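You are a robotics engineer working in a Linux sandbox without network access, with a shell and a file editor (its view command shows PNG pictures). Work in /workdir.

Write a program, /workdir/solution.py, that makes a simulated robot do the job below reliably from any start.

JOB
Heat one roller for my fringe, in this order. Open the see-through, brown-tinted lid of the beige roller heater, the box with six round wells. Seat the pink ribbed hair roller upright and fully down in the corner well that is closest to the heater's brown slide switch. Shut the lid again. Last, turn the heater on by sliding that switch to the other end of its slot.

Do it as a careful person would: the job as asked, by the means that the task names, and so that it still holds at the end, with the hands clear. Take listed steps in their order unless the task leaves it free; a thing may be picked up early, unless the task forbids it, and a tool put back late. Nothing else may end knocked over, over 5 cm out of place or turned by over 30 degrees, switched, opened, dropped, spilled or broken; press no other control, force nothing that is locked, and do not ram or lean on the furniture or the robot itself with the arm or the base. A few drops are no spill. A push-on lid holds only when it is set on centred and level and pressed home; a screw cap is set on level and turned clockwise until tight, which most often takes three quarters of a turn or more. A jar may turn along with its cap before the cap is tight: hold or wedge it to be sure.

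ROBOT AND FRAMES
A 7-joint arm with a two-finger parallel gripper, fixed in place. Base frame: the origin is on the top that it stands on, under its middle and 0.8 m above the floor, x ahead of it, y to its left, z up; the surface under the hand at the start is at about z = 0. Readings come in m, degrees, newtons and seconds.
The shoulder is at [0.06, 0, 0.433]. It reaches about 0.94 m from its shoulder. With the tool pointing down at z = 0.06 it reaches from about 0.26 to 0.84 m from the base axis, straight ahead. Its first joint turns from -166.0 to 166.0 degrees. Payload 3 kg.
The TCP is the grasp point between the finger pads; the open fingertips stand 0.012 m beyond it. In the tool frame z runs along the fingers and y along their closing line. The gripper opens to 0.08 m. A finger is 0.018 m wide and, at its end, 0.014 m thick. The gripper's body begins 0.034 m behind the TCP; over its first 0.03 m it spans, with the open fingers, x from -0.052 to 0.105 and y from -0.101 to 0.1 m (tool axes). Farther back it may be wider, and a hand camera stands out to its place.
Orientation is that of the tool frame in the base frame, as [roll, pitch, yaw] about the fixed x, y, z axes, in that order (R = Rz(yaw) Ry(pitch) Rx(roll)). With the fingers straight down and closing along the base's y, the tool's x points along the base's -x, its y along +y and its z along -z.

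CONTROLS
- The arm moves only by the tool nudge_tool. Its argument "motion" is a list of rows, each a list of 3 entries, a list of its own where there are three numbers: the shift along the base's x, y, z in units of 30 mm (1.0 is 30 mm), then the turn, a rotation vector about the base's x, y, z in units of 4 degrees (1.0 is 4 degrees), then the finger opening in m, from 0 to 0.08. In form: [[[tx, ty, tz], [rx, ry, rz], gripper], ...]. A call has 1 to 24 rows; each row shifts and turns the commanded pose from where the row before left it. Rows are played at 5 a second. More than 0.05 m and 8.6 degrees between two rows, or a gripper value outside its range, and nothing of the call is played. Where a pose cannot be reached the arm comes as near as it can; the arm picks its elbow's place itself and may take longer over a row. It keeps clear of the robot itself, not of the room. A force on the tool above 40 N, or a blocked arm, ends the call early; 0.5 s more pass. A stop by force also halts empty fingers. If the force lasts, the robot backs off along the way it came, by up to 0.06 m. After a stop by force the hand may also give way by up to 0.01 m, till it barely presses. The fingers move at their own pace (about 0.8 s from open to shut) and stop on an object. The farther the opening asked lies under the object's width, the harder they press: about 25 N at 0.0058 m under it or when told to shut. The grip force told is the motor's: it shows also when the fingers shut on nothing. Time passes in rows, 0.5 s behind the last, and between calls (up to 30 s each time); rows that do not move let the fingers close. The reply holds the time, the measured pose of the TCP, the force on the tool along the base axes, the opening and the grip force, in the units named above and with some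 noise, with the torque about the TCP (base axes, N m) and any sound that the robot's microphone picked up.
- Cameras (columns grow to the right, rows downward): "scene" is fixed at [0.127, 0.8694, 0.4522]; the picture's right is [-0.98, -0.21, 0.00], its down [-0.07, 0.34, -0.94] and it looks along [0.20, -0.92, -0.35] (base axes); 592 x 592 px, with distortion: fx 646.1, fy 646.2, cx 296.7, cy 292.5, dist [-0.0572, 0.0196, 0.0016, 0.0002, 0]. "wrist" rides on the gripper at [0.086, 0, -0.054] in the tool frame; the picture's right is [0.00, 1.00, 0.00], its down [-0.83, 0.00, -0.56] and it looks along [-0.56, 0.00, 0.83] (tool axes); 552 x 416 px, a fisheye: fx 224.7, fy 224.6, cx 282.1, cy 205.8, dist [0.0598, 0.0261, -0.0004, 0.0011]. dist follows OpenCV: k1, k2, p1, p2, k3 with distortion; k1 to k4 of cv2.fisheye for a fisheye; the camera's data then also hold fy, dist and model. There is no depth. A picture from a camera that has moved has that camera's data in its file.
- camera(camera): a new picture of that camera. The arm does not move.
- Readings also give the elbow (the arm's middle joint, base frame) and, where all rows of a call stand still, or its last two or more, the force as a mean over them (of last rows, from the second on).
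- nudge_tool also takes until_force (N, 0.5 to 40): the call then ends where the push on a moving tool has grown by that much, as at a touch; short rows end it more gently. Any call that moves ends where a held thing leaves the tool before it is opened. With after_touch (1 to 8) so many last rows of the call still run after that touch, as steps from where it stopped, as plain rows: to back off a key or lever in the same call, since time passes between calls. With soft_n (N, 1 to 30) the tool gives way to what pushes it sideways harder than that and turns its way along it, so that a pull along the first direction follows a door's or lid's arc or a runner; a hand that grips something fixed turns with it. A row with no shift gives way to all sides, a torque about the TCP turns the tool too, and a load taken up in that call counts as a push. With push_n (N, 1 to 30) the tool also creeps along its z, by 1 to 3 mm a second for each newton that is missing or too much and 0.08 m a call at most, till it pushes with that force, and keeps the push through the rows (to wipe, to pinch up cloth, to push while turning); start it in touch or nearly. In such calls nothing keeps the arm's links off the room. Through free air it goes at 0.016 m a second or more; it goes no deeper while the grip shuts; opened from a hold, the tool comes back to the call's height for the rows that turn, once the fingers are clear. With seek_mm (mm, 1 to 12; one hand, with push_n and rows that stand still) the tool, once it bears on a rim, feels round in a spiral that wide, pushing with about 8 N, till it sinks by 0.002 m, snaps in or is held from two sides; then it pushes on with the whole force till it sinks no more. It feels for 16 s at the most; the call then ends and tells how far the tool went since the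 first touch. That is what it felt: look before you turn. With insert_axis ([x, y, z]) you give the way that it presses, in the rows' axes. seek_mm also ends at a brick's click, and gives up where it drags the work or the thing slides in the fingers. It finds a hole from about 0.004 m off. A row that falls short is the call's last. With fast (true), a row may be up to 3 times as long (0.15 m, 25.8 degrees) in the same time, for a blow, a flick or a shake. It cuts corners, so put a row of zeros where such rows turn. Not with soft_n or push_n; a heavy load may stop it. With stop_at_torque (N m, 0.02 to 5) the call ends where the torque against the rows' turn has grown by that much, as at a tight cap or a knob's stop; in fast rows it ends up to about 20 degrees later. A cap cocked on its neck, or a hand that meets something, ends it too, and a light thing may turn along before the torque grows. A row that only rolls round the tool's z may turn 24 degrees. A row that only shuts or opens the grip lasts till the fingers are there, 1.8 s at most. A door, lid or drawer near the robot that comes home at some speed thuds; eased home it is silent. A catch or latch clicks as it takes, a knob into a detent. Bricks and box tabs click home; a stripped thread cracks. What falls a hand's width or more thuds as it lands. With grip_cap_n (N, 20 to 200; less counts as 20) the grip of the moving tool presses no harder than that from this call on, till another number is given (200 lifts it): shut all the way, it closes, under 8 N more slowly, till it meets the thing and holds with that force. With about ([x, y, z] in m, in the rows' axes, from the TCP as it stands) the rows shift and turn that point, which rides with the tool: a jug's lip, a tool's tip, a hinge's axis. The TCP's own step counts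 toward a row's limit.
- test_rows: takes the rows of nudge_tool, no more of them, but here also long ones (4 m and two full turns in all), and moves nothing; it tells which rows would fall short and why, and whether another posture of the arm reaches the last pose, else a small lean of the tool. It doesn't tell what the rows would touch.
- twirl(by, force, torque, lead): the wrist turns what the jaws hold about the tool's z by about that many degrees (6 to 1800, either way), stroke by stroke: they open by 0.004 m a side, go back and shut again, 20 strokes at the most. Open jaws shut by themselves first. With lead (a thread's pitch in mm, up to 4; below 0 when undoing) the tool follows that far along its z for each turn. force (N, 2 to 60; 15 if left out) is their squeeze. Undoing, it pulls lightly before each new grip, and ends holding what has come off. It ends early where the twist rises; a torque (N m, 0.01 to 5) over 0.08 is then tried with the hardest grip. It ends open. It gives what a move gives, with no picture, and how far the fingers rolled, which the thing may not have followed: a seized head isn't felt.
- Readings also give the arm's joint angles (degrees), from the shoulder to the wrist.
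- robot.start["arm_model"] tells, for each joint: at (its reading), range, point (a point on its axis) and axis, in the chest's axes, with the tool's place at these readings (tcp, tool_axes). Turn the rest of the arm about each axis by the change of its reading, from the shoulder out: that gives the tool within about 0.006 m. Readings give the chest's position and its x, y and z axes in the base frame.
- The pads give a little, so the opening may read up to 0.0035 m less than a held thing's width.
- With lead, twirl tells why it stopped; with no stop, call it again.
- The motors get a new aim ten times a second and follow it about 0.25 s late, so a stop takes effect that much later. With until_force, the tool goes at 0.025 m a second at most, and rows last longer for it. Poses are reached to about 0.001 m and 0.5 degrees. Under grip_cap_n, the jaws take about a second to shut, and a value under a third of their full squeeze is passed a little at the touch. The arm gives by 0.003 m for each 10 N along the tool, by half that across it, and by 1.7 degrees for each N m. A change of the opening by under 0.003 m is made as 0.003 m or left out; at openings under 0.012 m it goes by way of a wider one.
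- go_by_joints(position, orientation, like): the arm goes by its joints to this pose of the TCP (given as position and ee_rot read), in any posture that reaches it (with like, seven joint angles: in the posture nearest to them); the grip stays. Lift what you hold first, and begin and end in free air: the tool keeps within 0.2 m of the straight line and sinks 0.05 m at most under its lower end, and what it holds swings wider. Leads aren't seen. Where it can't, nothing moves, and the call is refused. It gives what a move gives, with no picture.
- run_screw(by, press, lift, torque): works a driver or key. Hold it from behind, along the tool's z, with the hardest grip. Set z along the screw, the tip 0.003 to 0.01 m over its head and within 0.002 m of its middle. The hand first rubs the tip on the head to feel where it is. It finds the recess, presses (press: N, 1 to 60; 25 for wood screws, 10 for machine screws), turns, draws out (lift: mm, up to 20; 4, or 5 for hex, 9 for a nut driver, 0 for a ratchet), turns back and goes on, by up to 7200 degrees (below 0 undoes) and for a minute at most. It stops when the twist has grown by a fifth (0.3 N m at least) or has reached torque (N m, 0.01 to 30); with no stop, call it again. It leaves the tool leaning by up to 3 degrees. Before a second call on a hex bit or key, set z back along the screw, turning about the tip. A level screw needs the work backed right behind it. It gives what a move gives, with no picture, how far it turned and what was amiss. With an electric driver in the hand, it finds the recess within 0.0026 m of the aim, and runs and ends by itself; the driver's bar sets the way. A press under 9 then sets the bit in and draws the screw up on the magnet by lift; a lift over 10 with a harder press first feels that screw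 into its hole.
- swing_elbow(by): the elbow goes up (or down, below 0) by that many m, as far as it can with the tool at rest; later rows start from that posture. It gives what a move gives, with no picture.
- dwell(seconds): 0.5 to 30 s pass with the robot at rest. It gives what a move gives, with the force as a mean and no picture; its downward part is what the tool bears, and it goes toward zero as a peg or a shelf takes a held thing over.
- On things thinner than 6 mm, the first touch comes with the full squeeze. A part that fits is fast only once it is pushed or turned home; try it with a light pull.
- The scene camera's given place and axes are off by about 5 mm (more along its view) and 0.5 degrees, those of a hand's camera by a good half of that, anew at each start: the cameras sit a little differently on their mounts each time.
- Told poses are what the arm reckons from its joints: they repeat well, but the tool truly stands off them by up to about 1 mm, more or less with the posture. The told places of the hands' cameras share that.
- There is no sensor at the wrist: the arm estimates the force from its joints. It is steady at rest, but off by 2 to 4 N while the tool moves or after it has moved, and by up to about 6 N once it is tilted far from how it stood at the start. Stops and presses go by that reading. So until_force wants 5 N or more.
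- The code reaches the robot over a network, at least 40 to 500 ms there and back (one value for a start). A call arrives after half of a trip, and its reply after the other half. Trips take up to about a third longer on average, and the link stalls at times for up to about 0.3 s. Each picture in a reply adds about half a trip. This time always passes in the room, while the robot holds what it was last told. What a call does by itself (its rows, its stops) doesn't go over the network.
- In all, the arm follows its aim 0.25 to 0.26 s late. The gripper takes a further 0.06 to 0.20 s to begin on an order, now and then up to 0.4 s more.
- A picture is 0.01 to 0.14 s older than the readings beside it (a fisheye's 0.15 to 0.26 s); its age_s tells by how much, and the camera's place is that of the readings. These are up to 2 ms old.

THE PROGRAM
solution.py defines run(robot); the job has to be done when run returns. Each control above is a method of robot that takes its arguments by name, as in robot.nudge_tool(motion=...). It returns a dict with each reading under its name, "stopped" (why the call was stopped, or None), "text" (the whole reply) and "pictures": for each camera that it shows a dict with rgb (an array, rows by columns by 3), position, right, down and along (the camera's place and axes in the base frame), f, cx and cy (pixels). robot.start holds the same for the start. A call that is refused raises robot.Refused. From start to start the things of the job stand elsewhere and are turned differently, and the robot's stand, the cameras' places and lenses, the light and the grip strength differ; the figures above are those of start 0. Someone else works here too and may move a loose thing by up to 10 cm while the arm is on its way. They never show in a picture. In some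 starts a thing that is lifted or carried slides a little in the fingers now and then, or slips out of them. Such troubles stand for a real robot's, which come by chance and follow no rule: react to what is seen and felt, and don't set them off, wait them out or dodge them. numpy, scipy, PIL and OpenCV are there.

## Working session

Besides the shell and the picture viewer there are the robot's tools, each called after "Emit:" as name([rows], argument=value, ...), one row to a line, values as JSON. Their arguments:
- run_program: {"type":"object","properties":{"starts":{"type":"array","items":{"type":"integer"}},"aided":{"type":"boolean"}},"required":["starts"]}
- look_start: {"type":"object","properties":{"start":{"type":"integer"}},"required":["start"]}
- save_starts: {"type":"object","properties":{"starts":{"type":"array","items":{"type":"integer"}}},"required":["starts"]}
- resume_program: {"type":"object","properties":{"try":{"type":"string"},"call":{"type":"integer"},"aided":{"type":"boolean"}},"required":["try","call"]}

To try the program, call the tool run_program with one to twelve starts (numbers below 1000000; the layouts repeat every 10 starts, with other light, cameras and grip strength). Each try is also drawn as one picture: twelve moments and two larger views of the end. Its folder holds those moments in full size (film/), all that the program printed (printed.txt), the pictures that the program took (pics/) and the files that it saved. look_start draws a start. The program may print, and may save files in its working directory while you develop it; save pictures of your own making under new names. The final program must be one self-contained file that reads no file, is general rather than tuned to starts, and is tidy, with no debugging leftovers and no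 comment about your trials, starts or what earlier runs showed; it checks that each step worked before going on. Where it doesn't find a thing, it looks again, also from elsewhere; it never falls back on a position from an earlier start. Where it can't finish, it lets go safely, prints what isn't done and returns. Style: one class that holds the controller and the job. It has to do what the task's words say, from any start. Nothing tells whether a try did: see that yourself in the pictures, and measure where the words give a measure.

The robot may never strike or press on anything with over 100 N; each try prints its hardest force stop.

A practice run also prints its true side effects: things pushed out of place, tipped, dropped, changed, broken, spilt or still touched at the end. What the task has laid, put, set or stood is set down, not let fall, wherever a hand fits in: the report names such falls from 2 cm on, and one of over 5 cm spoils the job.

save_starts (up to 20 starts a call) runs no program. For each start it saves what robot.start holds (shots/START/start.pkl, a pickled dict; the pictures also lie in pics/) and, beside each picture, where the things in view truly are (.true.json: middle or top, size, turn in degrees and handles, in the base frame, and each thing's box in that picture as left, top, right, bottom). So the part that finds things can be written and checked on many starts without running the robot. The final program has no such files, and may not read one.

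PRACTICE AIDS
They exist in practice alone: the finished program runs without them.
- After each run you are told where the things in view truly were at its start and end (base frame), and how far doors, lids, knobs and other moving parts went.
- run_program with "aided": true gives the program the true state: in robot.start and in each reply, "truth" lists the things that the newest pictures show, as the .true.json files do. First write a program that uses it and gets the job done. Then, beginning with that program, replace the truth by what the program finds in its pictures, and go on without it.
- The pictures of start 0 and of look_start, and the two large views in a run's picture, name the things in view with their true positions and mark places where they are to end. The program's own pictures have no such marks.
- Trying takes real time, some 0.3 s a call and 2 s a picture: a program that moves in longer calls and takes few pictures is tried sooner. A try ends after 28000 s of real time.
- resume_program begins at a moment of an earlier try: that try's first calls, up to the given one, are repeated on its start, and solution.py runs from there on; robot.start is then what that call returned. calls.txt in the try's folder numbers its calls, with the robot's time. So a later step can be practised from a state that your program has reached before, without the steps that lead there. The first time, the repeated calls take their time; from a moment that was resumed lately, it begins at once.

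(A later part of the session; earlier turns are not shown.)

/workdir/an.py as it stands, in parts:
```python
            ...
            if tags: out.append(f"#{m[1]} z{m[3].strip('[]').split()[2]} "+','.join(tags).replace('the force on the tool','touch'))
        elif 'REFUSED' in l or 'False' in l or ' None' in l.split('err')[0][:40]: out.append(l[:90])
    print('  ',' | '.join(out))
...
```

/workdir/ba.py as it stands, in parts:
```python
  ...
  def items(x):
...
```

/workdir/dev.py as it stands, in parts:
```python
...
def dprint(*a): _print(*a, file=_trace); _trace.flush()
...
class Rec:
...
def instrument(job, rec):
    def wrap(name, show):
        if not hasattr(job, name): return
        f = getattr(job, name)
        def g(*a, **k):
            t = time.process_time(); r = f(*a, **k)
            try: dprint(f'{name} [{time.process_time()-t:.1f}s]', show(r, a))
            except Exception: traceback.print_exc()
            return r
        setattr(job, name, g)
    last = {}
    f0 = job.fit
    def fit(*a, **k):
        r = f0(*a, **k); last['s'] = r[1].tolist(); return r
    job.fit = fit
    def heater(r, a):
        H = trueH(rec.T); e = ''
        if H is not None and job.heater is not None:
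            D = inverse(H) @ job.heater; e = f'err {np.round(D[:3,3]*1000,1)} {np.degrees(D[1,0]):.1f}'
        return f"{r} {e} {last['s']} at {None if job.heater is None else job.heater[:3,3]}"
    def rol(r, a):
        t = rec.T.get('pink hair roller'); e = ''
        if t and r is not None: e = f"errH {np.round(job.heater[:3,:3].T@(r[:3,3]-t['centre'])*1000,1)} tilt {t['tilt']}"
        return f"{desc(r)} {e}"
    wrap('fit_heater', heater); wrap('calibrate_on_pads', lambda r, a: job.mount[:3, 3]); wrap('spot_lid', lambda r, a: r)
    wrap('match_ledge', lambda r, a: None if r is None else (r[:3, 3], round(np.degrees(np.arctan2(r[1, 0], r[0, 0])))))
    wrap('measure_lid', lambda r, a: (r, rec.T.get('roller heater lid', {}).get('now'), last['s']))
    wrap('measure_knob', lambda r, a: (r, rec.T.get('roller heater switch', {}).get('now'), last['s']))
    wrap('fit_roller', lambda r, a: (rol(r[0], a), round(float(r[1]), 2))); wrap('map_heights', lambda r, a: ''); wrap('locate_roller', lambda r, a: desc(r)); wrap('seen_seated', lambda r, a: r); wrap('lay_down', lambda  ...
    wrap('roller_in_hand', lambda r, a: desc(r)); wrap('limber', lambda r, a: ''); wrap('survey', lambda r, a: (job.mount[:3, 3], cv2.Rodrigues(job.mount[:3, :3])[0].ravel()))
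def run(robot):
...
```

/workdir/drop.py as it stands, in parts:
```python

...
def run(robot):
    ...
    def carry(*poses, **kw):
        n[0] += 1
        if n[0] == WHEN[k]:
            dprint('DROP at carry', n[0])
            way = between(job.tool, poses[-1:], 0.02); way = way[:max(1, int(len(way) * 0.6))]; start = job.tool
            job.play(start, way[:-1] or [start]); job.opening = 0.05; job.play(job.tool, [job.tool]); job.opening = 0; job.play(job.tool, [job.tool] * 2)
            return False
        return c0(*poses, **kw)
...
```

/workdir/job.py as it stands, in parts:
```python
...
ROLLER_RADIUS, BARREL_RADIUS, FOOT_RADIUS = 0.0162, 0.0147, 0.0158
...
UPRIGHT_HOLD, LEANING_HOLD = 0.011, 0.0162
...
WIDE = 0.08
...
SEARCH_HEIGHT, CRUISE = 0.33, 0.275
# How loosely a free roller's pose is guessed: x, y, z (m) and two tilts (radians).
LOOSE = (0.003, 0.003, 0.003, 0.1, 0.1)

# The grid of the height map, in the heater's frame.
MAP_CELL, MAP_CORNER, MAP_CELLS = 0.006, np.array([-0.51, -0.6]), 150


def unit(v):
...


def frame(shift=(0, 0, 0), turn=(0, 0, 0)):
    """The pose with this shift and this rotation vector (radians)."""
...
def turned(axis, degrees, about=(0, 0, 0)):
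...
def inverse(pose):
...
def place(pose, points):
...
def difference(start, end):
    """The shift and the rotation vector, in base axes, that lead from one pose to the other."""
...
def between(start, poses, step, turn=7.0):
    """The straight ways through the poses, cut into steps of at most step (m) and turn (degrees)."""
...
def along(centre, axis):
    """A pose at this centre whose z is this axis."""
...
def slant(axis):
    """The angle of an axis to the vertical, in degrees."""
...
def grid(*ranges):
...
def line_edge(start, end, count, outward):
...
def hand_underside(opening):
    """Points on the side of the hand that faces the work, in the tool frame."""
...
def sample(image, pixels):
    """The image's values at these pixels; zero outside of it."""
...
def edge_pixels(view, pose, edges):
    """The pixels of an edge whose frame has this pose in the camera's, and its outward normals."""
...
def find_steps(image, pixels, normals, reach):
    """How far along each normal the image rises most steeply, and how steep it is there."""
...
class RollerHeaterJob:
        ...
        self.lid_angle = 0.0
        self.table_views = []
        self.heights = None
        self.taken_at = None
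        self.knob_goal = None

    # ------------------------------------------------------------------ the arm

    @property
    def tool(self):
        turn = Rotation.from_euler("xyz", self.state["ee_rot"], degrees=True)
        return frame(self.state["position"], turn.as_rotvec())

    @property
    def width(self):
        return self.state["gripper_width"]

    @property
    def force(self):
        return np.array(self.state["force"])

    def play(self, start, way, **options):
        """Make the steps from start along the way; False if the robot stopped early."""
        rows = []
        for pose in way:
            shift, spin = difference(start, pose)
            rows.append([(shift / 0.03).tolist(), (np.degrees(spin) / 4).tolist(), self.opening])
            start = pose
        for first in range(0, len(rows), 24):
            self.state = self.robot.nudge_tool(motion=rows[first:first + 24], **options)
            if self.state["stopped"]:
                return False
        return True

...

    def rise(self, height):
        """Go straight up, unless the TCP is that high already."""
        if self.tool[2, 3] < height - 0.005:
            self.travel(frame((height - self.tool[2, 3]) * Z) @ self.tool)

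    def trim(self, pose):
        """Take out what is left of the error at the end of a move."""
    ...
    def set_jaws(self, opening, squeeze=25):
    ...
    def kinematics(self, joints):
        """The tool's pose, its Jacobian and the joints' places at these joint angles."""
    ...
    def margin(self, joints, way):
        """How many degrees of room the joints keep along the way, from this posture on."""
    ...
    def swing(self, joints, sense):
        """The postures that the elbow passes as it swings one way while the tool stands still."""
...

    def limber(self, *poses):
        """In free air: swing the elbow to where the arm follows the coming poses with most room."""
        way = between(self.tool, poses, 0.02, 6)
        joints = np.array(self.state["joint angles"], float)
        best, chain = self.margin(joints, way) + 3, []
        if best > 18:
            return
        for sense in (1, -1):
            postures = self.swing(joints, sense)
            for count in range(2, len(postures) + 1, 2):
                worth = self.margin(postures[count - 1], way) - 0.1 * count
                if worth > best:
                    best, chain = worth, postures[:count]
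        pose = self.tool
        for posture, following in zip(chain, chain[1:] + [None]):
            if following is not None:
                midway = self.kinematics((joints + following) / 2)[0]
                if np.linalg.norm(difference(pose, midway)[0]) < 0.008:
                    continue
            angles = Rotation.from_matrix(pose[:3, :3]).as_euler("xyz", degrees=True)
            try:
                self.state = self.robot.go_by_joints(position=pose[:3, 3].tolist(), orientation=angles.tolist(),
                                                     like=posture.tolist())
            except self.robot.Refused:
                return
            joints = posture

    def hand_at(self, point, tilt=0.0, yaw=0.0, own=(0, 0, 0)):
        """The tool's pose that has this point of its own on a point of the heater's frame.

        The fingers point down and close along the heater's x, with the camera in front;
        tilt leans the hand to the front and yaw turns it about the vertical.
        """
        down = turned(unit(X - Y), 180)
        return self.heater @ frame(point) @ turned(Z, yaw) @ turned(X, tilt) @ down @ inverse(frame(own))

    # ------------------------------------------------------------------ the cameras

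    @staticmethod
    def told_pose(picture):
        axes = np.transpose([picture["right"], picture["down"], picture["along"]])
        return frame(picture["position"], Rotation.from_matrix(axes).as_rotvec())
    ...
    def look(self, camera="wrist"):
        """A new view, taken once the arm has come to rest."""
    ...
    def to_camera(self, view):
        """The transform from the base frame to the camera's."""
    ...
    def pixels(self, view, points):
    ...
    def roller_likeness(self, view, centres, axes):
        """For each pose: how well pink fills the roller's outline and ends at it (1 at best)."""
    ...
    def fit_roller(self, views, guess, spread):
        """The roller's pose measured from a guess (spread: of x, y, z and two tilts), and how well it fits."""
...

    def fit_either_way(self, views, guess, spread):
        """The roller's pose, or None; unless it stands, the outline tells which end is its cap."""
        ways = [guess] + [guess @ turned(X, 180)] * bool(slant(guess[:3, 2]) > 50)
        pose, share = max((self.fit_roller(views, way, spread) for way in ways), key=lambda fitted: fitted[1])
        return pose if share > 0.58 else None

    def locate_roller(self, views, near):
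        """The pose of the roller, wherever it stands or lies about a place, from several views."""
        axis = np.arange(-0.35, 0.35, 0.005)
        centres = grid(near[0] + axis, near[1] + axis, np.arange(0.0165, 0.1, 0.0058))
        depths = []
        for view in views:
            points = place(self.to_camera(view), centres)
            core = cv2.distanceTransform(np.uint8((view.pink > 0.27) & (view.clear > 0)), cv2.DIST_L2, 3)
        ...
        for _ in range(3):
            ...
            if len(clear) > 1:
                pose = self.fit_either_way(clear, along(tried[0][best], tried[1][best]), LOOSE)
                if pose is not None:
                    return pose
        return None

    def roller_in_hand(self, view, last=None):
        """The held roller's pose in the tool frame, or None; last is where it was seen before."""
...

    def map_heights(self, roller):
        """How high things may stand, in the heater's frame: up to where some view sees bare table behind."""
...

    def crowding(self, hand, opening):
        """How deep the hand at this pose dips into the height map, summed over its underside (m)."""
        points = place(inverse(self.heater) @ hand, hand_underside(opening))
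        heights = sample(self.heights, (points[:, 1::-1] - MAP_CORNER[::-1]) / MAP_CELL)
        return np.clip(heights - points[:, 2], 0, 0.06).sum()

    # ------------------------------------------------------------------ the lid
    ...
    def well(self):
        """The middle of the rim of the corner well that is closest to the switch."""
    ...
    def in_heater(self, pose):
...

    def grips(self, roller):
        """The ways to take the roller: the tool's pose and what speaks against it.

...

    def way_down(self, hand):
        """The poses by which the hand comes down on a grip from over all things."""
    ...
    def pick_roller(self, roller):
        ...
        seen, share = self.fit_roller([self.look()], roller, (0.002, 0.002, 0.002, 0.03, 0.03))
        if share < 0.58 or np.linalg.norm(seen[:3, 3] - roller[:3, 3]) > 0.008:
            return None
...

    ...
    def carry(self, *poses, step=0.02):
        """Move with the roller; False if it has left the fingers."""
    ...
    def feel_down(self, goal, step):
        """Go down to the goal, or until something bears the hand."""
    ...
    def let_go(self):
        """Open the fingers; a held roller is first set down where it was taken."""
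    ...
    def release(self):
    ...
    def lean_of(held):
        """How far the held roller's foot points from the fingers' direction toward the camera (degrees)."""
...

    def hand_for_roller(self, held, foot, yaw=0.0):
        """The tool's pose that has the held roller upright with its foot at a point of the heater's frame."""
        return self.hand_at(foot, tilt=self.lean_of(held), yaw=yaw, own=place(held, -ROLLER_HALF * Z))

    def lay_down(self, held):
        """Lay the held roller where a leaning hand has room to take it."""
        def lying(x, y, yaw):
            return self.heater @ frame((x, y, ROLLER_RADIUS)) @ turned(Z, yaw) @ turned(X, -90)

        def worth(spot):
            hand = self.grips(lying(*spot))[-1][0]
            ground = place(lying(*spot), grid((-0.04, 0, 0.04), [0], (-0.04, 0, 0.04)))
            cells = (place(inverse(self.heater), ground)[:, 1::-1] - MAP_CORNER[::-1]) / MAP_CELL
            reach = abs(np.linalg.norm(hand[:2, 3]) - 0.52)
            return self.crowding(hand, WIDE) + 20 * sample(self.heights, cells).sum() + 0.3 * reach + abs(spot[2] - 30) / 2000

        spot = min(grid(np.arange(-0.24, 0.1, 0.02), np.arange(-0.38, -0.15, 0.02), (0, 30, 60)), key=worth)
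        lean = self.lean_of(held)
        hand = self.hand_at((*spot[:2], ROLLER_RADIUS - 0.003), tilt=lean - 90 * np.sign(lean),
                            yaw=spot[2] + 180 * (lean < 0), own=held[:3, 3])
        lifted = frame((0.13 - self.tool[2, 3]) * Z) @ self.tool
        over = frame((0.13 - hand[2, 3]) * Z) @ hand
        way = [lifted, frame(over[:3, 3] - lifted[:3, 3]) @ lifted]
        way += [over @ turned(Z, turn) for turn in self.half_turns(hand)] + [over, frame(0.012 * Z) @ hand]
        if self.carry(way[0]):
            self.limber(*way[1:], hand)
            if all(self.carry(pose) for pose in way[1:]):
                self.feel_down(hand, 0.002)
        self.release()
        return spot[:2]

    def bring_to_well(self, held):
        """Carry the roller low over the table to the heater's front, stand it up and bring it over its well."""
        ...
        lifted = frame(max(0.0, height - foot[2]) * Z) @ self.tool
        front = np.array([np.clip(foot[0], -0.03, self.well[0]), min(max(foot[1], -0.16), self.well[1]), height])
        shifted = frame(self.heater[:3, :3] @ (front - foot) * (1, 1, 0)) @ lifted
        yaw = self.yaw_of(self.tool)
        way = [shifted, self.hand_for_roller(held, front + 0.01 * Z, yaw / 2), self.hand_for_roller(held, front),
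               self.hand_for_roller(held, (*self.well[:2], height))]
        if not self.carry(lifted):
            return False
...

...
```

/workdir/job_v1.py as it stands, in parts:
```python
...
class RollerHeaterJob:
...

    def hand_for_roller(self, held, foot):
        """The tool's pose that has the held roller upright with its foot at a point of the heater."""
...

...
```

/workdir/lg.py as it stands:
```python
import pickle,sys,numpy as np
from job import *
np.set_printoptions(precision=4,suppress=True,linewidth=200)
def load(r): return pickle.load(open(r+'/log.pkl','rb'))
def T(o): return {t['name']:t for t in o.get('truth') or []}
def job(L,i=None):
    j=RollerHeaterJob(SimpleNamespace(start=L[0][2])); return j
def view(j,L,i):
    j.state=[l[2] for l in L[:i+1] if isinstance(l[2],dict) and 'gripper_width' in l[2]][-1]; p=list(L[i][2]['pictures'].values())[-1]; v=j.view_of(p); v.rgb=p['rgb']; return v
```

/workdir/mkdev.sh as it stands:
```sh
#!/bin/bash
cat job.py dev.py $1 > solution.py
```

View /workdir/runs/011_start24/film.png

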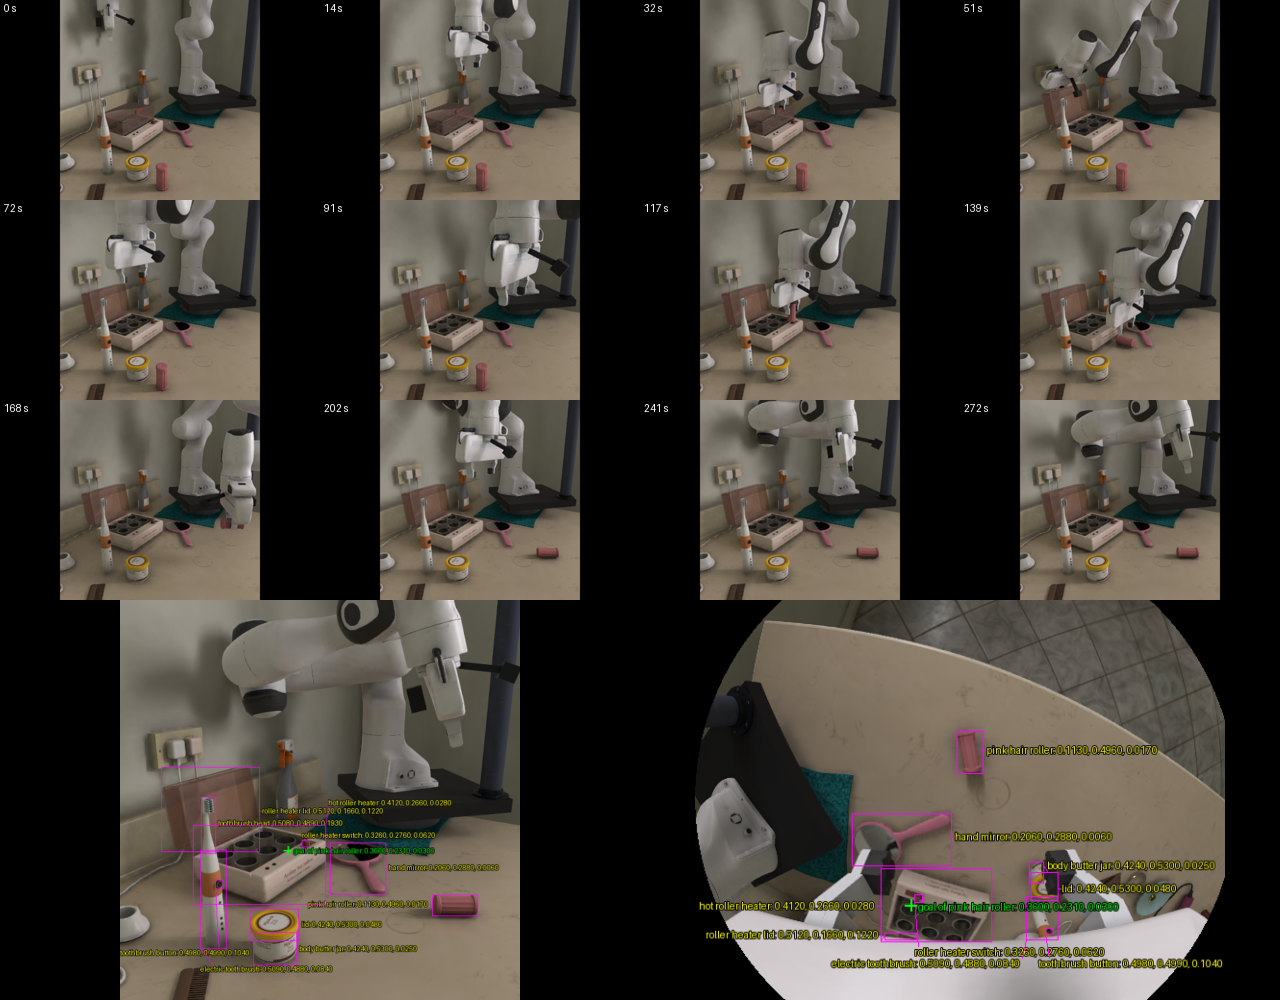

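```bash
cd /workdir && for s in 20 21 22; do cut -c1-130 runs/011_start$s/trace.txt | sed -e 's/q \[[^]]*\]//' | grep -A8 DROP; done; python3 - <<'EOF'
from lg import *
L=load('runs/011_start24'); print(L[0][2]['arm_model']['range'])
for i in (70,94,106,131):
    print(i,L[i][0],T(L[i][2]).get('pink hair roller'))
print([ (k,v) for k,v in L[139][2].items() if 'lean' in k or 'press' in k or k=='stopped'])
EOF
```

```text
DROP at carry 7
  #73 105s [ 0.0609 -0.0111  0.1313] F [ 0.  0. -1.] w 0.0319 40  100.0 0.0   
  #74 106s [ 0.0609 -0.0111  0.1313] F [ 1.  0. -1.] w 0.0499 0  100.0 0.0   
  #75 108s [ 0.061  -0.011   0.1317] F [ 1.  0. -0.] w 0.0 31  100.0 0.0   
  #76 108s [ 0.0609 -0.0114  0.1503] F [ 0. -1. -0.] w 0.0 31  100.0 0.0   
  #77 110s [ 0.0596 -0.0348  0.1689] F [-0.  0.  0.] w 0.0 31  100.0 0.0   
  #80 112s [-0.01   -0.0353  0.17  ] F [-0.  0.  0.] w 0.0 30  100.0 0.0   
fit_heater [0.0s] True err [-0.1 -0.2 -0.2] 0.2 [[38, 40], [175, 192]] at [ 0.4121  0.1957 -0.0002]
fit_roller [0.2s] ('c [0.3608 0.16   0.0628] ax [-0.003 -0.017  1.   ] errH [-0.6 -0.8 -2.2] tilt 0', 0.99)
DROP at carry 7
  #73 105s [ 0.0614 -0.0106  0.1323] F [ 0.  0. -0.] w 0.032 31  100.0 0.0   
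  #74 106s [ 0.0614 -0.0106  0.1323] F [ 0.  0. -0.] w 0.0499 0  100.0 0.0   
  #75 108s [ 0.0614 -0.0106  0.1322] F [ 0.  0. -0.] w 0.0 23  100.0 0.0   
  #76 108s [ 0.0612 -0.0103  0.1502] F [-0.  1. -1.] w 0.0 22  100.0 0.0   
  #77 110s [ 0.0598 -0.0352  0.1696] F [-0.  2. -2.] w 0.0 23  100.0 0.0   
  #80 112s [-0.0098 -0.0347  0.1693] F [1. 1. 1.] w 0.0 22  100.0 0.0   
fit_heater [0.0s] True err [ 0.3 -0.3  0.2] 0.2 [[38, 40], [170, 192]] at [0.4117 0.1955 0.0002]
fit_roller [0.2s] ('c [0.3577 0.1616 0.0628] ax [ 0.003 -0.01   1.   ] errH [ 0.5 -1.4 -2.2] tilt 0', 0.97)
DROP at carry 3
  #67 107s [-0.0494 -0.167   0.1316] F [-3. -0. -1.] w 0.0328 23  100.0 0.0   
  #68 108s [-0.0494 -0.167   0.1316] F [-3. -0. -0.] w 0.0498 0  100.0 0.0   
  #69 110s [-0.0494 -0.167   0.1316] F [-3. -1.  0.] w 0.0 18  100.0 0.0   
  #70 111s [-0.0487 -0.1667  0.2753] F [ 0. -0. -0.] w 0.0798 0  100.0 0.0   
  #71 115s [-0.0488 -0.1669  0.2757] F [ 0. -0. -1.] w 0.0798 0  100.0 0.0 {'like': array([ -9.,  -
  #72 117s [-0.0485 -0.1669  0.2754] F [ 0. -1. -0.] w 0.0798 0  100.0 0.0 {'like': array([-25., -1
  #73 118s [-0.0487 -0.1666  0.2754] F [-0. -1.  0.] w 0.0798 0  100.0 0.0 {'like': array([-26., -1
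limber [0.9s] 
[[-164.0, 164.0], [-99.0, 99.0], [-164.0, 164.0], [6.0, 174.0], [-164.0, 164.0], [-33.0, 179.0], [-209.0, 119.0]]
70 nudge_tool {'name': 'pink hair roller', 'centre': [0.366, 0.595, 0.035], 'size': [0.033, 0.033, 0.069], 'yaw': -99.0, 'tilt': 0, 'foot_top_z': [0.0, 0.069]}
94 camera {'name': 'pink hair roller', 'centre': [0.297, 0.368, 0.017], 'size': [0.033, 0.033, 0.069], 'yaw': -135.0, 'tilt': 90, 'foot_top_z': [-0.006, 0.04]}
106 camera {'name': 'pink hair roller', 'centre': [0.297, 0.368, 0.031], 'size': [0.033, 0.033, 0.069], 'yaw': -135.0, 'tilt': 90, 'foot_top_z': [0.008, 0.054]}
131 camera {'name': 'pink hair roller', 'centre': [0.113, 0.496, 0.017], 'size': [0.033, 0.033, 0.069], 'yaw': 75.0, 'tilt': 90, 'foot_top_z': [-0.003, 0.037]}
[('stopped', 'stopped in row 3: the arm was blocked (forearm on something outside); the commanded pose is now the measured one'), ('the forearm leant on something, up to 15 N', ''), ('hardest press of base, trunk or arm so far', '243 N')]
```

```bash
cd /workdir && cat > t10.py <<'EOF'
from lg import *
from PIL import Image
d='runs/011_start24'; L=load(d); j=job(L); tiles=[]
idx=[i for i,l in enumerate(L) if l[0]=='camera' and 83<i<132]
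print(idx)
for i in (85,91,94,98,106,131):
    v=view(j,L,i); c=np.array(T(L[i][2])['pink hair roller']['centre'])
    p=j.pixels(v,c[None])[0].astype(int); dist=np.linalg.norm(c-v.told[:3,3]); r=int(12/dist)
    im=cv2.copyMakeBorder(v.rgb,200,200,200,200,0)[200+p[1]-r:200+p[1]+r,200+p[0]-r:200+p[0]+r]
    tiles.append(cv2.resize(np.uint8(np.clip(im*1.6,0,255)),(400,400),interpolation=cv2.INTER_CUBIC))
Image.fromarray(np.vstack([np.hstack(tiles[:3]),np.hstack(tiles[3:])])).save('v/k.png')
EOF
python3 t10.py
```

```text
[85, 88, 91, 94, 98, 106, 122, 125, 128, 131]
```

View /workdir/v/k.png

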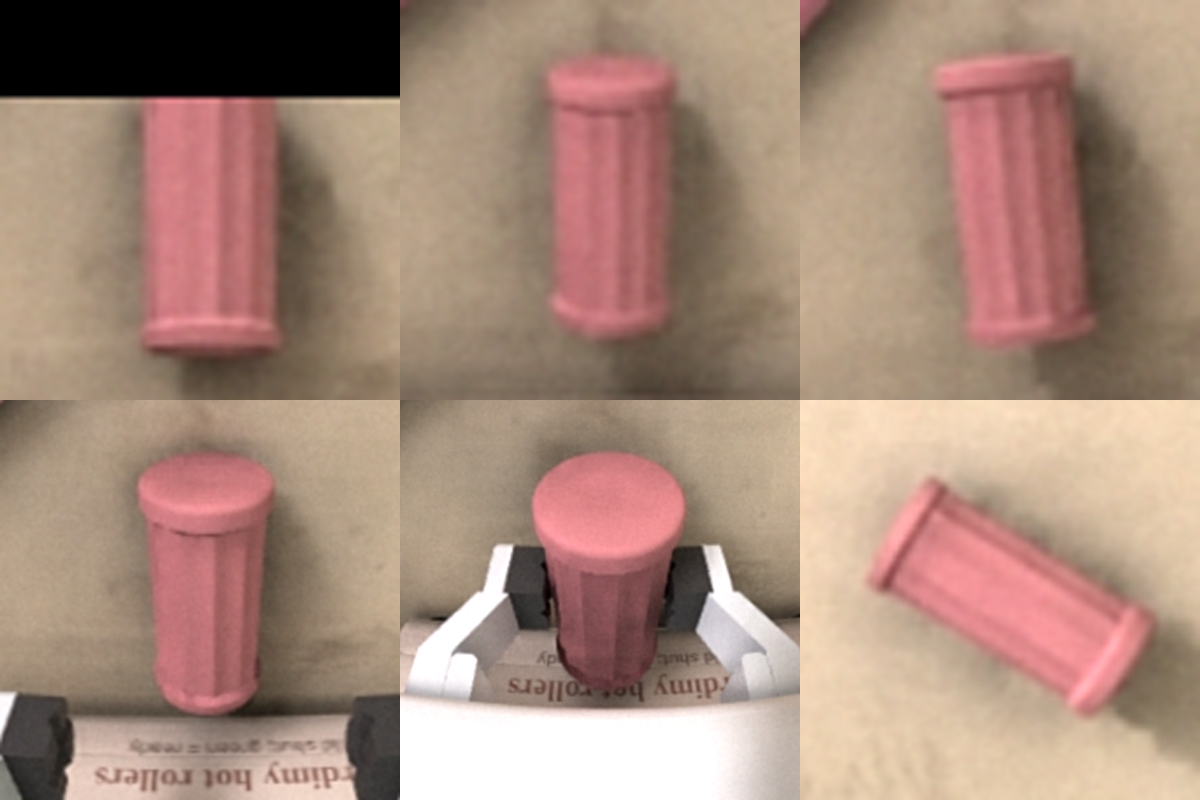

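```bash
cd /workdir
cat > t11.py <<'EOF'
from lg import *
import re
def setup(d):
    L=load(d); j=job(L); tr=open(d+'/trace.txt').read()
    m=re.findall(r'survey \[.*?\] \(array\((\[.*?\])\), array\((\[.*?\])\)',tr)[-1]; j.mount=frame(eval(m[0]),eval(m[1]))
    c=T(L[-1][2]).get('hot roller heater') or [T(l[2])['hot roller heater'] for l in L if isinstance(l[2],dict) and 'hot roller heater' in T(l[2])][0]
    j.heater=frame((*c['centre'][:2],0))@turned(Z,-135); return L,j
def cap(j,view,pose):
    eye=inverse(j.to_camera(view)@pose)[:3,3]; across=unit(np.cross(Z,eye))
    r,t=grid((-0.0162,-0.0152,0.0152,0.0162),np.linspace(0.022,0.03,9)).T[...,None]
    out=[]
    for e in (1,-1):
        px=j.pixels(view,place(pose,r*across+e*t*Z))
        out.append(sample(view.pink,px).mean() if sample(view.clear,px).min()>0.99 else np.nan)
    return out[0]-out[1]
if __name__=='__main__':
    L,j=setup('runs/011_start24')
    for idx,c,ax in (((85,88,91,94,98),(0.2969,0.3688,0.0155),(-0.7,0.711,0)),((122,125,128,131),(0.1121,0.4968,0.015),(0.966,-0.258,0))):
        V=[view(j,L,i) for i in idx]
        for flip in (0,180):
            p,sh=j.fit_roller(V[:4],along(c,ax)@turned(X,flip),LOOSE)
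            print(p[:3,2],round(sh,2),np.array([cap(j,v,p) for v in V]))
EOF
python3 t11.py
```

```text
[-0.703   0.7067  0.0792] 0.96 [    nan -0.032  -0.0018 -0.0099 -0.0423]
[ 0.7007 -0.7056 -0.1056] 0.94 [   nan 0.0345 0.0138 0.0163 0.0879]
[ 0.9664 -0.2554  0.03  ] 1.0 [0.0469 0.0463 0.0543 0.0513]
[-0.9654  0.2596 -0.0248] 0.99 [-0.045  -0.0438 -0.0525 -0.0494]
```

```bash
cd /workdir && cat > t12.py <<'EOF'
from t11 import *
np.set_printoptions(precision=1,linewidth=200)
def prof(j,view,pose,ts):
    cam=j.to_camera(view)@pose; eye=inverse(cam)[:3,3]; across=unit(np.cross(Z,eye)); w=0
    for s in (-1,1):
        e=line_edge(s*0.0155*across+ts[0]*Z,s*0.0155*across+ts[-1]*Z,len(ts),s*across)
        px,n=edge_pixels(view,cam,e); off,_=find_steps(view.colour,px,n,3)
        w=w+off*np.linalg.norm(eye-e[:,0],axis=1)/view.focal[0]*500
    return w
L,j=setup('runs/011_start24'); ts=np.arange(-0.032,0.0321,0.004)
for idx,c,ax in (((85,88,91,94,98),(0.2969,0.3688,0.0155),(-0.7,0.711,0)),((122,125,128,131),(0.1121,0.4968,0.015),(0.966,-0.258,0))):
    V=[view(j,L,i) for i in idx]
    p,sh=j.fit_roller(V[:4],along(c,ax),(0.003,0.003,0.003,0.1,0.1))
    for v in V:
        eye=inverse(j.to_camera(v)@p)[:3,3]; print(round(slant(unit(eye))),prof(j,v,p,ts))
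EOF
python3 t12.py
```

```text
84 [ 1.  -0.4 -0.5 -0.4 -0.4 -0.7 -0.7 -0.8 -0.7 -0.6 -0.7 -0.7 -0.7 -0.6 -0.8 -4.4 -4.4]
81 [-0.  -0.4 -0.8 -0.8 -0.9 -0.8 -0.8 -0.8 -1.2 -0.9 -0.8 -0.8 -0.7 -0.7 -0.6  0.3  0.3]
66 [ 0.5 -0.1 -0.7 -0.5 -0.7 -0.8 -0.5 -0.5 -0.5 -0.5 -0.5 -0.6 -0.7 -0.8 -0.7  0.3  0.7]
81 [ 0.5 -0.6 -0.7 -0.7 -0.6 -0.6 -0.6 -0.6 -0.6 -0.7 -0.8 -0.8 -0.8 -0.7 -0.1  0.7  0.8]
48 [ 0.4 -0.  -0.2 -0.3 -0.3 -0.4 -0.5 -0.5 -0.7 -0.5 -0.5 -0.7 -0.7 -0.7 -0.7  0.5  0.7]
85 [ 0.7  0.  -0.4 -0.3 -0.5 -0.5 -0.7 -0.8 -0.6 -0.6 -0.7 -0.8 -0.7 -0.5 -0.5  0.4  0.9]
87 [ 0.7 -0.  -0.5 -0.4 -0.4 -0.5 -0.8 -0.6 -0.8 -0.6 -0.6 -0.9 -1.  -0.8 -0.7  0.1  0.8]
89 [ 0.8  0.  -0.3 -0.5 -0.6 -0.7 -0.5 -0.6 -0.8 -0.7 -0.9 -0.7 -0.6 -0.6 -0.3  0.2  0.6]
89 [ 0.6  0.  -0.4 -0.6 -0.8 -0.6 -0.6 -0.7 -0.7 -0.7 -0.6 -0.7 -0.6 -0.7 -0.5  0.2  1. ]
```

```bash
cd /workdir && grep -rh "fall short" runs/00[1-6]*/printed.txt | cut -c1-420 | head -5; grep -rhi "test_rows" runs/00[1-6]*/printed.txt | cut -c1-300 | head -5
cat > t13.py <<'EOF'
from t11 import *
L,j=setup('runs/011_start24')
def best(j,poses):
    way=between(j.tool,poses,0.02,6); q=np.array(j.state['joint angles'],float); b=j.margin(q,way)
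    for s in (1,-1):
        P=j.swing(q,s)
        for c in range(2,len(P)+1,3): b=max(b,j.margin(P[c-1],way))
    return round(b)
j.state=L[89][2]
for spot in ((0.0,-0.17),(-0.1,-0.27),(0.05,-0.26)):
    row=[]
    for yaw in range(-90,270,30):
        r=j.heater@frame((*spot,ROLLER_RADIUS))@turned(Z,yaw)@turned(X,-90)
        h=j.grips(r)[-1][0]; row.append((yaw,best(j,j.way_down(h)+[h])))
    print(spot,row)
EOF
python3 t13.py
```

```text
{'stopped': None, 'text': 'would fall short: row 2 (row 2: the arm is stretched; short by 0.39 m and 0.0 degrees; no clear posture reaches the last pose from here)', 'would fall short': 'row 2 (row 2: the arm is stretched; short by 0.39 m and 0.0 degrees; no clear posture reaches the last pose from here)', 'truth': [{'name': 'roller heater lid', 'centre': [0.469, 0.14, 0.13], 'handles': [[0.486, 0.123, 0.188]], 'move
(0.0, -0.17) [(-90, 2), (-60, 1), (-30, 18), (0, 18), (30, 20), (60, 19), (90, 17), (120, 17), (150, 20), (180, 21), (210, 22), (240, 22)]
(-0.1, -0.27) [(-90, 17), (-60, 3), (-30, 17), (0, 14), (30, 14), (60, 4), (90, -8), (120, -11), (150, -1), (180, 10), (210, 18), (240, 20)]
(0.05, -0.26) [(-90, 18), (-60, -13), (-30, 20), (0, 20), (30, 19), (60, 20), (90, 18), (120, 18), (150, 19), (180, 20), (210, 21), (240, 22)]
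```

```bash
cd /workdir && python3 - <<'EOF'
s=open('job.py').read()
def rep(a,b):
    global s
    assert s.count(a)==1,(s.count(a),a)
    s=s.replace(a,b)
def block(a,b,new):
    global s
    i=s.index(a); k=s.index(b,i); s=s[:i]+new+s[k:]

block("    def play(self","    def rise(self",'''    def rows(self, start, way):
        """The rows of motion that make the steps from start along the way."""
        steps = (difference(before, pose) for before, pose in zip([start] + way, way))
        return [[(shift / 0.03).tolist(), (np.degrees(spin) / 4).tolist(), self.opening] for shift, spin in steps]

    def play(self, start, way, **options):
        """Make the steps from start along the way; False if the robot stopped early."""
        rows = self.rows(start, way)
        for first in range(0, len(rows), 24):
            self.state = self.robot.nudge_tool(motion=rows[first:first + 24], **options)
            if self.state["stopped"]:
                return False
        return True

    def route(self, poses, step, turn=7.0):
        """The steps from here through the poses; a wide turn goes the way round that the wrist allows."""
        start, stops = self.tool, []
        for end in poses:
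            swing = 0 if self.heater is None else self.yaw_of(end) - self.yaw_of(start)
            if abs(swing) > 120:
                stops.append(frame(difference(start, end)[0] / 2) @ turned(Z, swing / 2, start[:3, 3]) @ start)
            stops.append(end)
            start = end
        return between(self.tool, stops, step, turn)

    def move(self, *poses, step=0.03, **options):
        """Move through the poses, unless that would strain the arm; False if the robot stopped early."""
        way = self.route(poses, step)
        if self.margin(self.joints, way) < min(0, self.margin(self.joints, [self.tool])) - 12:
            raise RuntimeError("the arm has no room for a move")
        return self.play(self.tool, way, **options)

    def can_follow(self, *poses):
        """Whether the robot itself expects to get through the poses from its present posture."""
        rows = self.rows(self.tool, self.route(poses, 0.15, 45))
        return "would fall short" not in self.robot.test_rows(motion=rows[:24])

    def travel(self, *poses, step=0.03):
        """Move through free air and make sure that the hand arrives."""
        for _ in range(2):
            if not self.move(*poses, step=step):
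                raise RuntimeError(f"the arm was stopped on its way ({self.state['stopped']})")
            shift, spin = difference(self.tool, poses[-1])
            if np.linalg.norm(shift) < 0.004 and np.linalg.norm(spin) < 0.03:
                return
            poses = poses[-1:]
        raise RuntimeError("the arm does not reach a pose that it needs")

''')
rep('''    @property
    def width(self):''','''    @property
    def joints(self):
        return np.array(self.state["joint angles"], float)

    @property
    def width(self):''')
block("    def limber(self","    def hand_at(self",'''    def limber(self, *poses, least=-20):
        """In free air: swing the elbow to where the arm follows the coming poses with most room.

        Where no swing gives the least room that is asked for, the arm stays and the answer is False.
        """
        way = self.route(poses, 0.02, 6)
        best, chain = self.margin(self.joints, way) + 3, []
        for sense in (1, -1) if best <= 18 else ():
            postures = self.swing(self.joints, sense)
            for count in range(2, len(postures) + 1, 2):
                worth = self.margin(postures[count - 1], way) - 0.1 * count
                if worth > best:
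                    best, chain = worth, postures[:count]
        if best < least:
            return False
        pose, joints = self.tool, self.joints
        angles = Rotation.from_matrix(pose[:3, :3]).as_euler("xyz", degrees=True)
        for posture, following in zip(chain, chain[1:] + [None]):
            if following is not None:
                midway = self.kinematics((joints + following) / 2)[0]
                if np.linalg.norm(difference(pose, midway)[0]) < 0.008:
                    continue
            try:
                self.state = self.robot.go_by_joints(position=pose[:3, 3].tolist(), orientation=angles.tolist(),
                                                     like=posture.tolist())
            except self.robot.Refused:
                break
            joints = posture
        return self.margin(self.joints, way) >= least - 3

''')
rep('''        return self.heater @ frame(point) @ turned(Z, yaw) @ turned(X, tilt) @ down @ inverse(frame(own))
''','''        return self.heater @ frame(point) @ turned(Z, yaw) @ turned(X, tilt) @ down @ inverse(frame(own))

    def yaw_of(self, hand):
        """The hand's yaw in the heater's frame, in the range that the wrist covers."""
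        across = self.heater[:3, :3].T @ hand[:3, 1]
        return (np.degrees(np.arctan2(-across[1], -across[0])) + 90) % 360 - 90
''')
block("    def fit_either_way","    def locate_roller",'''    def cap_first(self, views, pose):
        """The pose of a roller that does not stand, with its z to the cap: the longer of its two collars."""
        longer = 0
        for view in views:
            in_camera = self.to_camera(view) @ pose
            across = unit(np.cross(Z, inverse(in_camera)[:3, 3]))
            edges = np.concatenate([line_edge(FOOT_RADIUS * side + 0.024 * end, FOOT_RADIUS * side + 0.029 * end, 6, side)
                                    for end in (Z, -Z) for side in (across, -across)])
            pixels, normals = edge_pixels(view, in_camera, edges)
            if sample(view.clear, pixels).min() > 0.99:
                longer += find_steps(view.colour, pixels, normals, 2.5)[0].clip(-1.5, 1.5) @ np.sign(edges[:, 0, 2])
        return pose @ turned(X, 180) if longer < 0 and slant(pose[:3, 2]) > 50 else pose

''')
rep('''                pose = self.fit_either_way(clear, along(tried[0][best], tried[1][best]), LOOSE)
                if pose is not None:
                    return pose
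''','''                pose = self.fit_roller(clear, along(tried[0][best], tried[1][best]), LOOSE)[0]
                pose, share = self.fit_roller(clear, self.cap_first(clear, pose), LOOSE)
                if share > GOOD_FIT:
                    return pose
''')
block("    def roller_in_hand","    def map_heights",'''    def roller_in_hand(self, view, expected):
        """The held roller's pose in the tool frame, or None; it may have slid from where it is expected."""
        view = SimpleNamespace(**{**vars(view), "clear": view.with_fingers})
        tool = view.told @ inverse(self.camera_in_tool)
        angles = np.radians(np.arange(-90, 90, 4))[:, None]
        axes = np.sin(angles) * X + np.cos(angles) * Z
        centres = grid(np.arange(-0.04, 0.041, 0.002), [0], np.arange(-0.004, 0.045, 0.002))
        centres, axes = np.repeat(centres, len(axes), 0), np.tile(axes, (len(centres), 1))
        likeness = np.prod(self.roller_likeness(view, place(tool, centres), axes @ tool[:3, :3].T), 0)
        best = np.argmax(likeness)
        if likeness[best] < 0.55:
            return None
        axis = axes[best] * np.sign(axes[best] @ expected[:3, 2] + 1e-6)
        found = frame(centres[best], np.arctan2(axis[0], axis[2]) * Y)
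        kept = frame(expected[:3, 3] * (1, 0, 1), np.arctan2(expected[0, 2], expected[2, 2]) * Y)
        fits = [self.fit_roller([view], tool @ kept, (0.001, 0.0005, 0.001, 0.005, 0.015)),
                self.fit_roller([view], tool @ found, (0.003, 0.001, 0.003, 0.01, 0.06))]
        pose, share = fits[int(fits[1][1] > fits[0][1] + 0.04)]
        return inverse(tool) @ pose if share > GOOD_FIT else None

''')
rep('''LOOSE = (0.003, 0.003, 0.003, 0.1, 0.1)
''','''LOOSE = (0.003, 0.003, 0.003, 0.1, 0.1)

# The share of the roller's outline that has to meet edges in the pictures.
GOOD_FIT = 0.58
''')
s=s.replace("share < 0.58","share < GOOD_FIT").replace("share > 0.58","share > GOOD_FIT")
block("    def grips(self","    @property\n    def holding",'''    def leaning_grip(self, roller):
        """The pose that takes a lying roller from its cap's side, so that the hand can stand it up."""
        pose = inverse(self.heater) @ roller
        centre, axis = pose[:3, 3], pose[:3, 2]
        return self.hand_at(centre + LEANING_HOLD * axis, tilt=min(0, 45 - np.degrees(np.arccos(axis[2]))),
                            yaw=np.degrees(np.arctan2(-axis[0], axis[1])), own=(0.003, 0, 0.002))

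    def grips(self, roller):
        """The ways to take the roller: the tool's pose and what speaks against it.

        Where a lying roller leaves no room for a leaning hand, it is taken from above, to be laid down elsewhere.
        """
        pose = inverse(self.heater) @ roller
        centre, axis = pose[:3, 3], pose[:3, 2]
        if slant(axis) < 15:
            return [(self.hand_at(centre + UPRIGHT_HOLD * Z, yaw=yaw), abs(yaw) / 2000) for yaw in range(-60, 226, 15)]
        yaw = np.degrees(np.arctan2(-axis[0], axis[1]))
        ways = [(self.hand_at(centre + 0.004 * Z, yaw=yaw + turn), 0.08) for turn in (0, 180)]
        ways += [(self.leaning_grip(roller), 0.0)] * bool(axis[2] > -0.25)
        return [(hand, against + abs(self.yaw_of(hand)) / 20000) for hand, against in ways]

    def way_down(self, hand):
        """The poses by which the hand comes down to a grip from over all things."""
        top = frame((CRUISE - hand[2, 3]) * Z)
        return [top @ self.hand_at(self.in_heater(hand), yaw=self.yaw_of(hand)), top @ hand, frame(0.055 * Z) @ hand]

    def choose_grip(self, roller):
        """Set the jaws and the elbow for the least crowded grip that the arm can make, and give its pose."""
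        options = [(*min((self.crowding(hand, opening) + against - opening, opening) for opening in (0.046, 0.06)), hand)
                   for hand, against in self.grips(roller)]
        for _, self.opening, hand in sorted(options, key=lambda option: option[0])[:6]:
            if self.limber(*self.way_down(hand), hand, least=2) and self.can_follow(*self.way_down(hand), hand):
                return hand
        raise RuntimeError("the roller is out of the hand's reach")

    def pick_roller(self, roller):
        """Take hold of the roller and lift it; gives its pose in the hand, or None."""
        hand = self.choose_grip(roller)
        self.travel(*self.way_down(hand))
        seen, share = self.fit_roller([self.look()], roller, (0.002, 0.002, 0.002, 0.03, 0.03))
        if share < GOOD_FIT or np.linalg.norm(seen[:3, 3] - roller[:3, 3]) > 0.008:
            return None
        hand = frame(seen[:3, 3] - roller[:3, 3]) @ hand
        self.trim(frame(0.055 * Z) @ hand)
        self.feel_down(hand, 0.004)
        if self.tool[2, 3] > hand[2, 3] + 0.005:
            return None
        self.trim(hand)
        self.set_jaws(0, 40)
        self.taken_at = self.tool
        if self.holding and self.carry(frame(0.015 * Z) @ self.tool, step=0.005):
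            held = self.roller_in_hand(self.look(), inverse(self.taken_at) @ seen)
            if held is not None:
                return held
        self.let_go()
        return None

''')
block("    def lay_down(self","    def bring_to_well",'''    def lay_down(self, held):
        """Lay the held roller where a leaning hand has room to take it; gives that place."""
        lean = self.lean_of(held)

        def laying(x, y, yaw):
            return self.hand_at((x, y, ROLLER_RADIUS - 0.003), tilt=lean - 90 * np.sign(lean), yaw=yaw, own=held[:3, 3])

        def drawbacks(spot):
            roller = laying(*spot) @ held
            hand = self.leaning_grip(roller)
            ground = place(inverse(self.heater) @ roller, grid((-0.04, 0, 0.04), [0], (-0.04, 0, 0.04)))
            return (self.crowding(hand, WIDE) + self.crowding(laying(*spot), WIDE) + 20 * self.height_at(ground).sum()
                    + 0.3 * abs(np.linalg.norm(hand[:2, 3]) - 0.52) + 0.2 * np.hypot(spot[0], spot[1] + 0.15)
                    + abs((self.yaw_of(hand) + 70) % 180 - 90) / 2000 + abs(spot[2] - self.yaw_of(self.tool)) / 4000)

        spot = min(grid(np.arange(-0.18, 0.1, 0.03), np.arange(-0.33, -0.15, 0.03), range(-30, 211, 30)), key=drawbacks)
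        hand = laying(*spot)
        lifted = frame(max(0.0, 0.11 - self.tool[2, 3]) * Z) @ self.tool
        over = frame((lifted[2, 3] - hand[2, 3]) * Z) @ hand
        way = [frame(over[:3, 3] - lifted[:3, 3]) @ lifted, over, frame(0.012 * Z) @ hand]
        if self.carry(lifted):
            self.limber(*way, hand)
            if all(self.carry(pose) for pose in way):
                self.feel_down(hand, 0.002)
        self.release()
        return spot[:2]

''')
rep('''        points = place(inverse(self.heater) @ hand, hand_underside(opening))
        heights = sample(self.heights, (points[:, 1::-1] - MAP_CORNER[::-1]) / MAP_CELL)
        return np.clip(heights - points[:, 2], 0, 0.06).sum()
''','''        points = place(inverse(self.heater) @ hand, hand_underside(opening))
        return np.clip(self.height_at(points) - points[:, 2], 0, 0.06).sum()
''')
rep('''    def crowding(self''','''    def height_at(self, points):
        return sample(self.heights, (points[:, 1::-1] - MAP_CORNER[::-1]) / MAP_CELL)

    def crowding(self''')
rep('''min(max(foot[1], -0.16), self.well[1]), height])''','''np.clip(foot[1], -0.16, -0.06), height])''')
rep('''        yaw = self.yaw_of(self.tool)
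        way = [shifted, self.hand_for_roller(held, front + 0.01 * Z, yaw / 2), self.hand_for_roller(held, front),
               self.hand_for_roller(held, (*self.well[:2], height))]
''','''        way = [shifted, self.hand_for_roller(held, front), self.hand_for_roller(held, (*self.well[:2], height))]
        if self.lean_of(held) > 20:
            way.insert(1, self.hand_at((*front[:2], height + 0.055), yaw=self.yaw_of(self.tool)))
            way.insert(2, self.hand_at((*front[:2], height + 0.055)))
''')
rep("def hand_for_roller(self, held, foot, yaw=0.0):","def hand_for_roller(self, held, foot):")
rep("tilt=self.lean_of(held), yaw=yaw, own=","tilt=self.lean_of(held), own=")
open('job.py','w').write(s)
d=open('dev.py').read()
d=d.replace("wrap('limber', lambda r, a: '')","wrap('limber', lambda r, a: r); wrap('can_follow', lambda r, a: r); wrap('choose_grip', lambda r, a: (job.yaw_of(r), round(slant(r[:3,2])), job.opening, job.crowding(r, job.opening)))")
d=d.replace("    last = {}\n","""    last = {}
    m0 = job.move
    def move(*poses, step=0.03, **k):
        m = job.margin(job.joints, job.route(poses, step))
        if m < 3: dprint('LOWMARGIN', round(m))
        return m0(*poses, step=step, **k)
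    job.move = move
""")
open('dev.py','w').write(d)
EOF
sed -i "s/elif 'REFUSED' in l or/elif 'REFUSED' in l or 'LOWM' in l or 'DROP' in l or 'choose_grip' in l or/" an.py
grep -n "half_turns\|fit_either\|def yaw_of" job.py; sed -i 's/^WHEN = .*/WHEN = [5]/' drop.py; sed -i 's/int(len(way) \* 0.6)/int(len(way) * (0.25 + 0.6 * (abs(robot.start["position"][1]) * 1e3 % 1)))/' drop.py; ./mkdev.sh drop.py; python3 -m pyflakes job.py 2>/dev/null | head
```

```text
466:    def yaw_of(self, hand):
```

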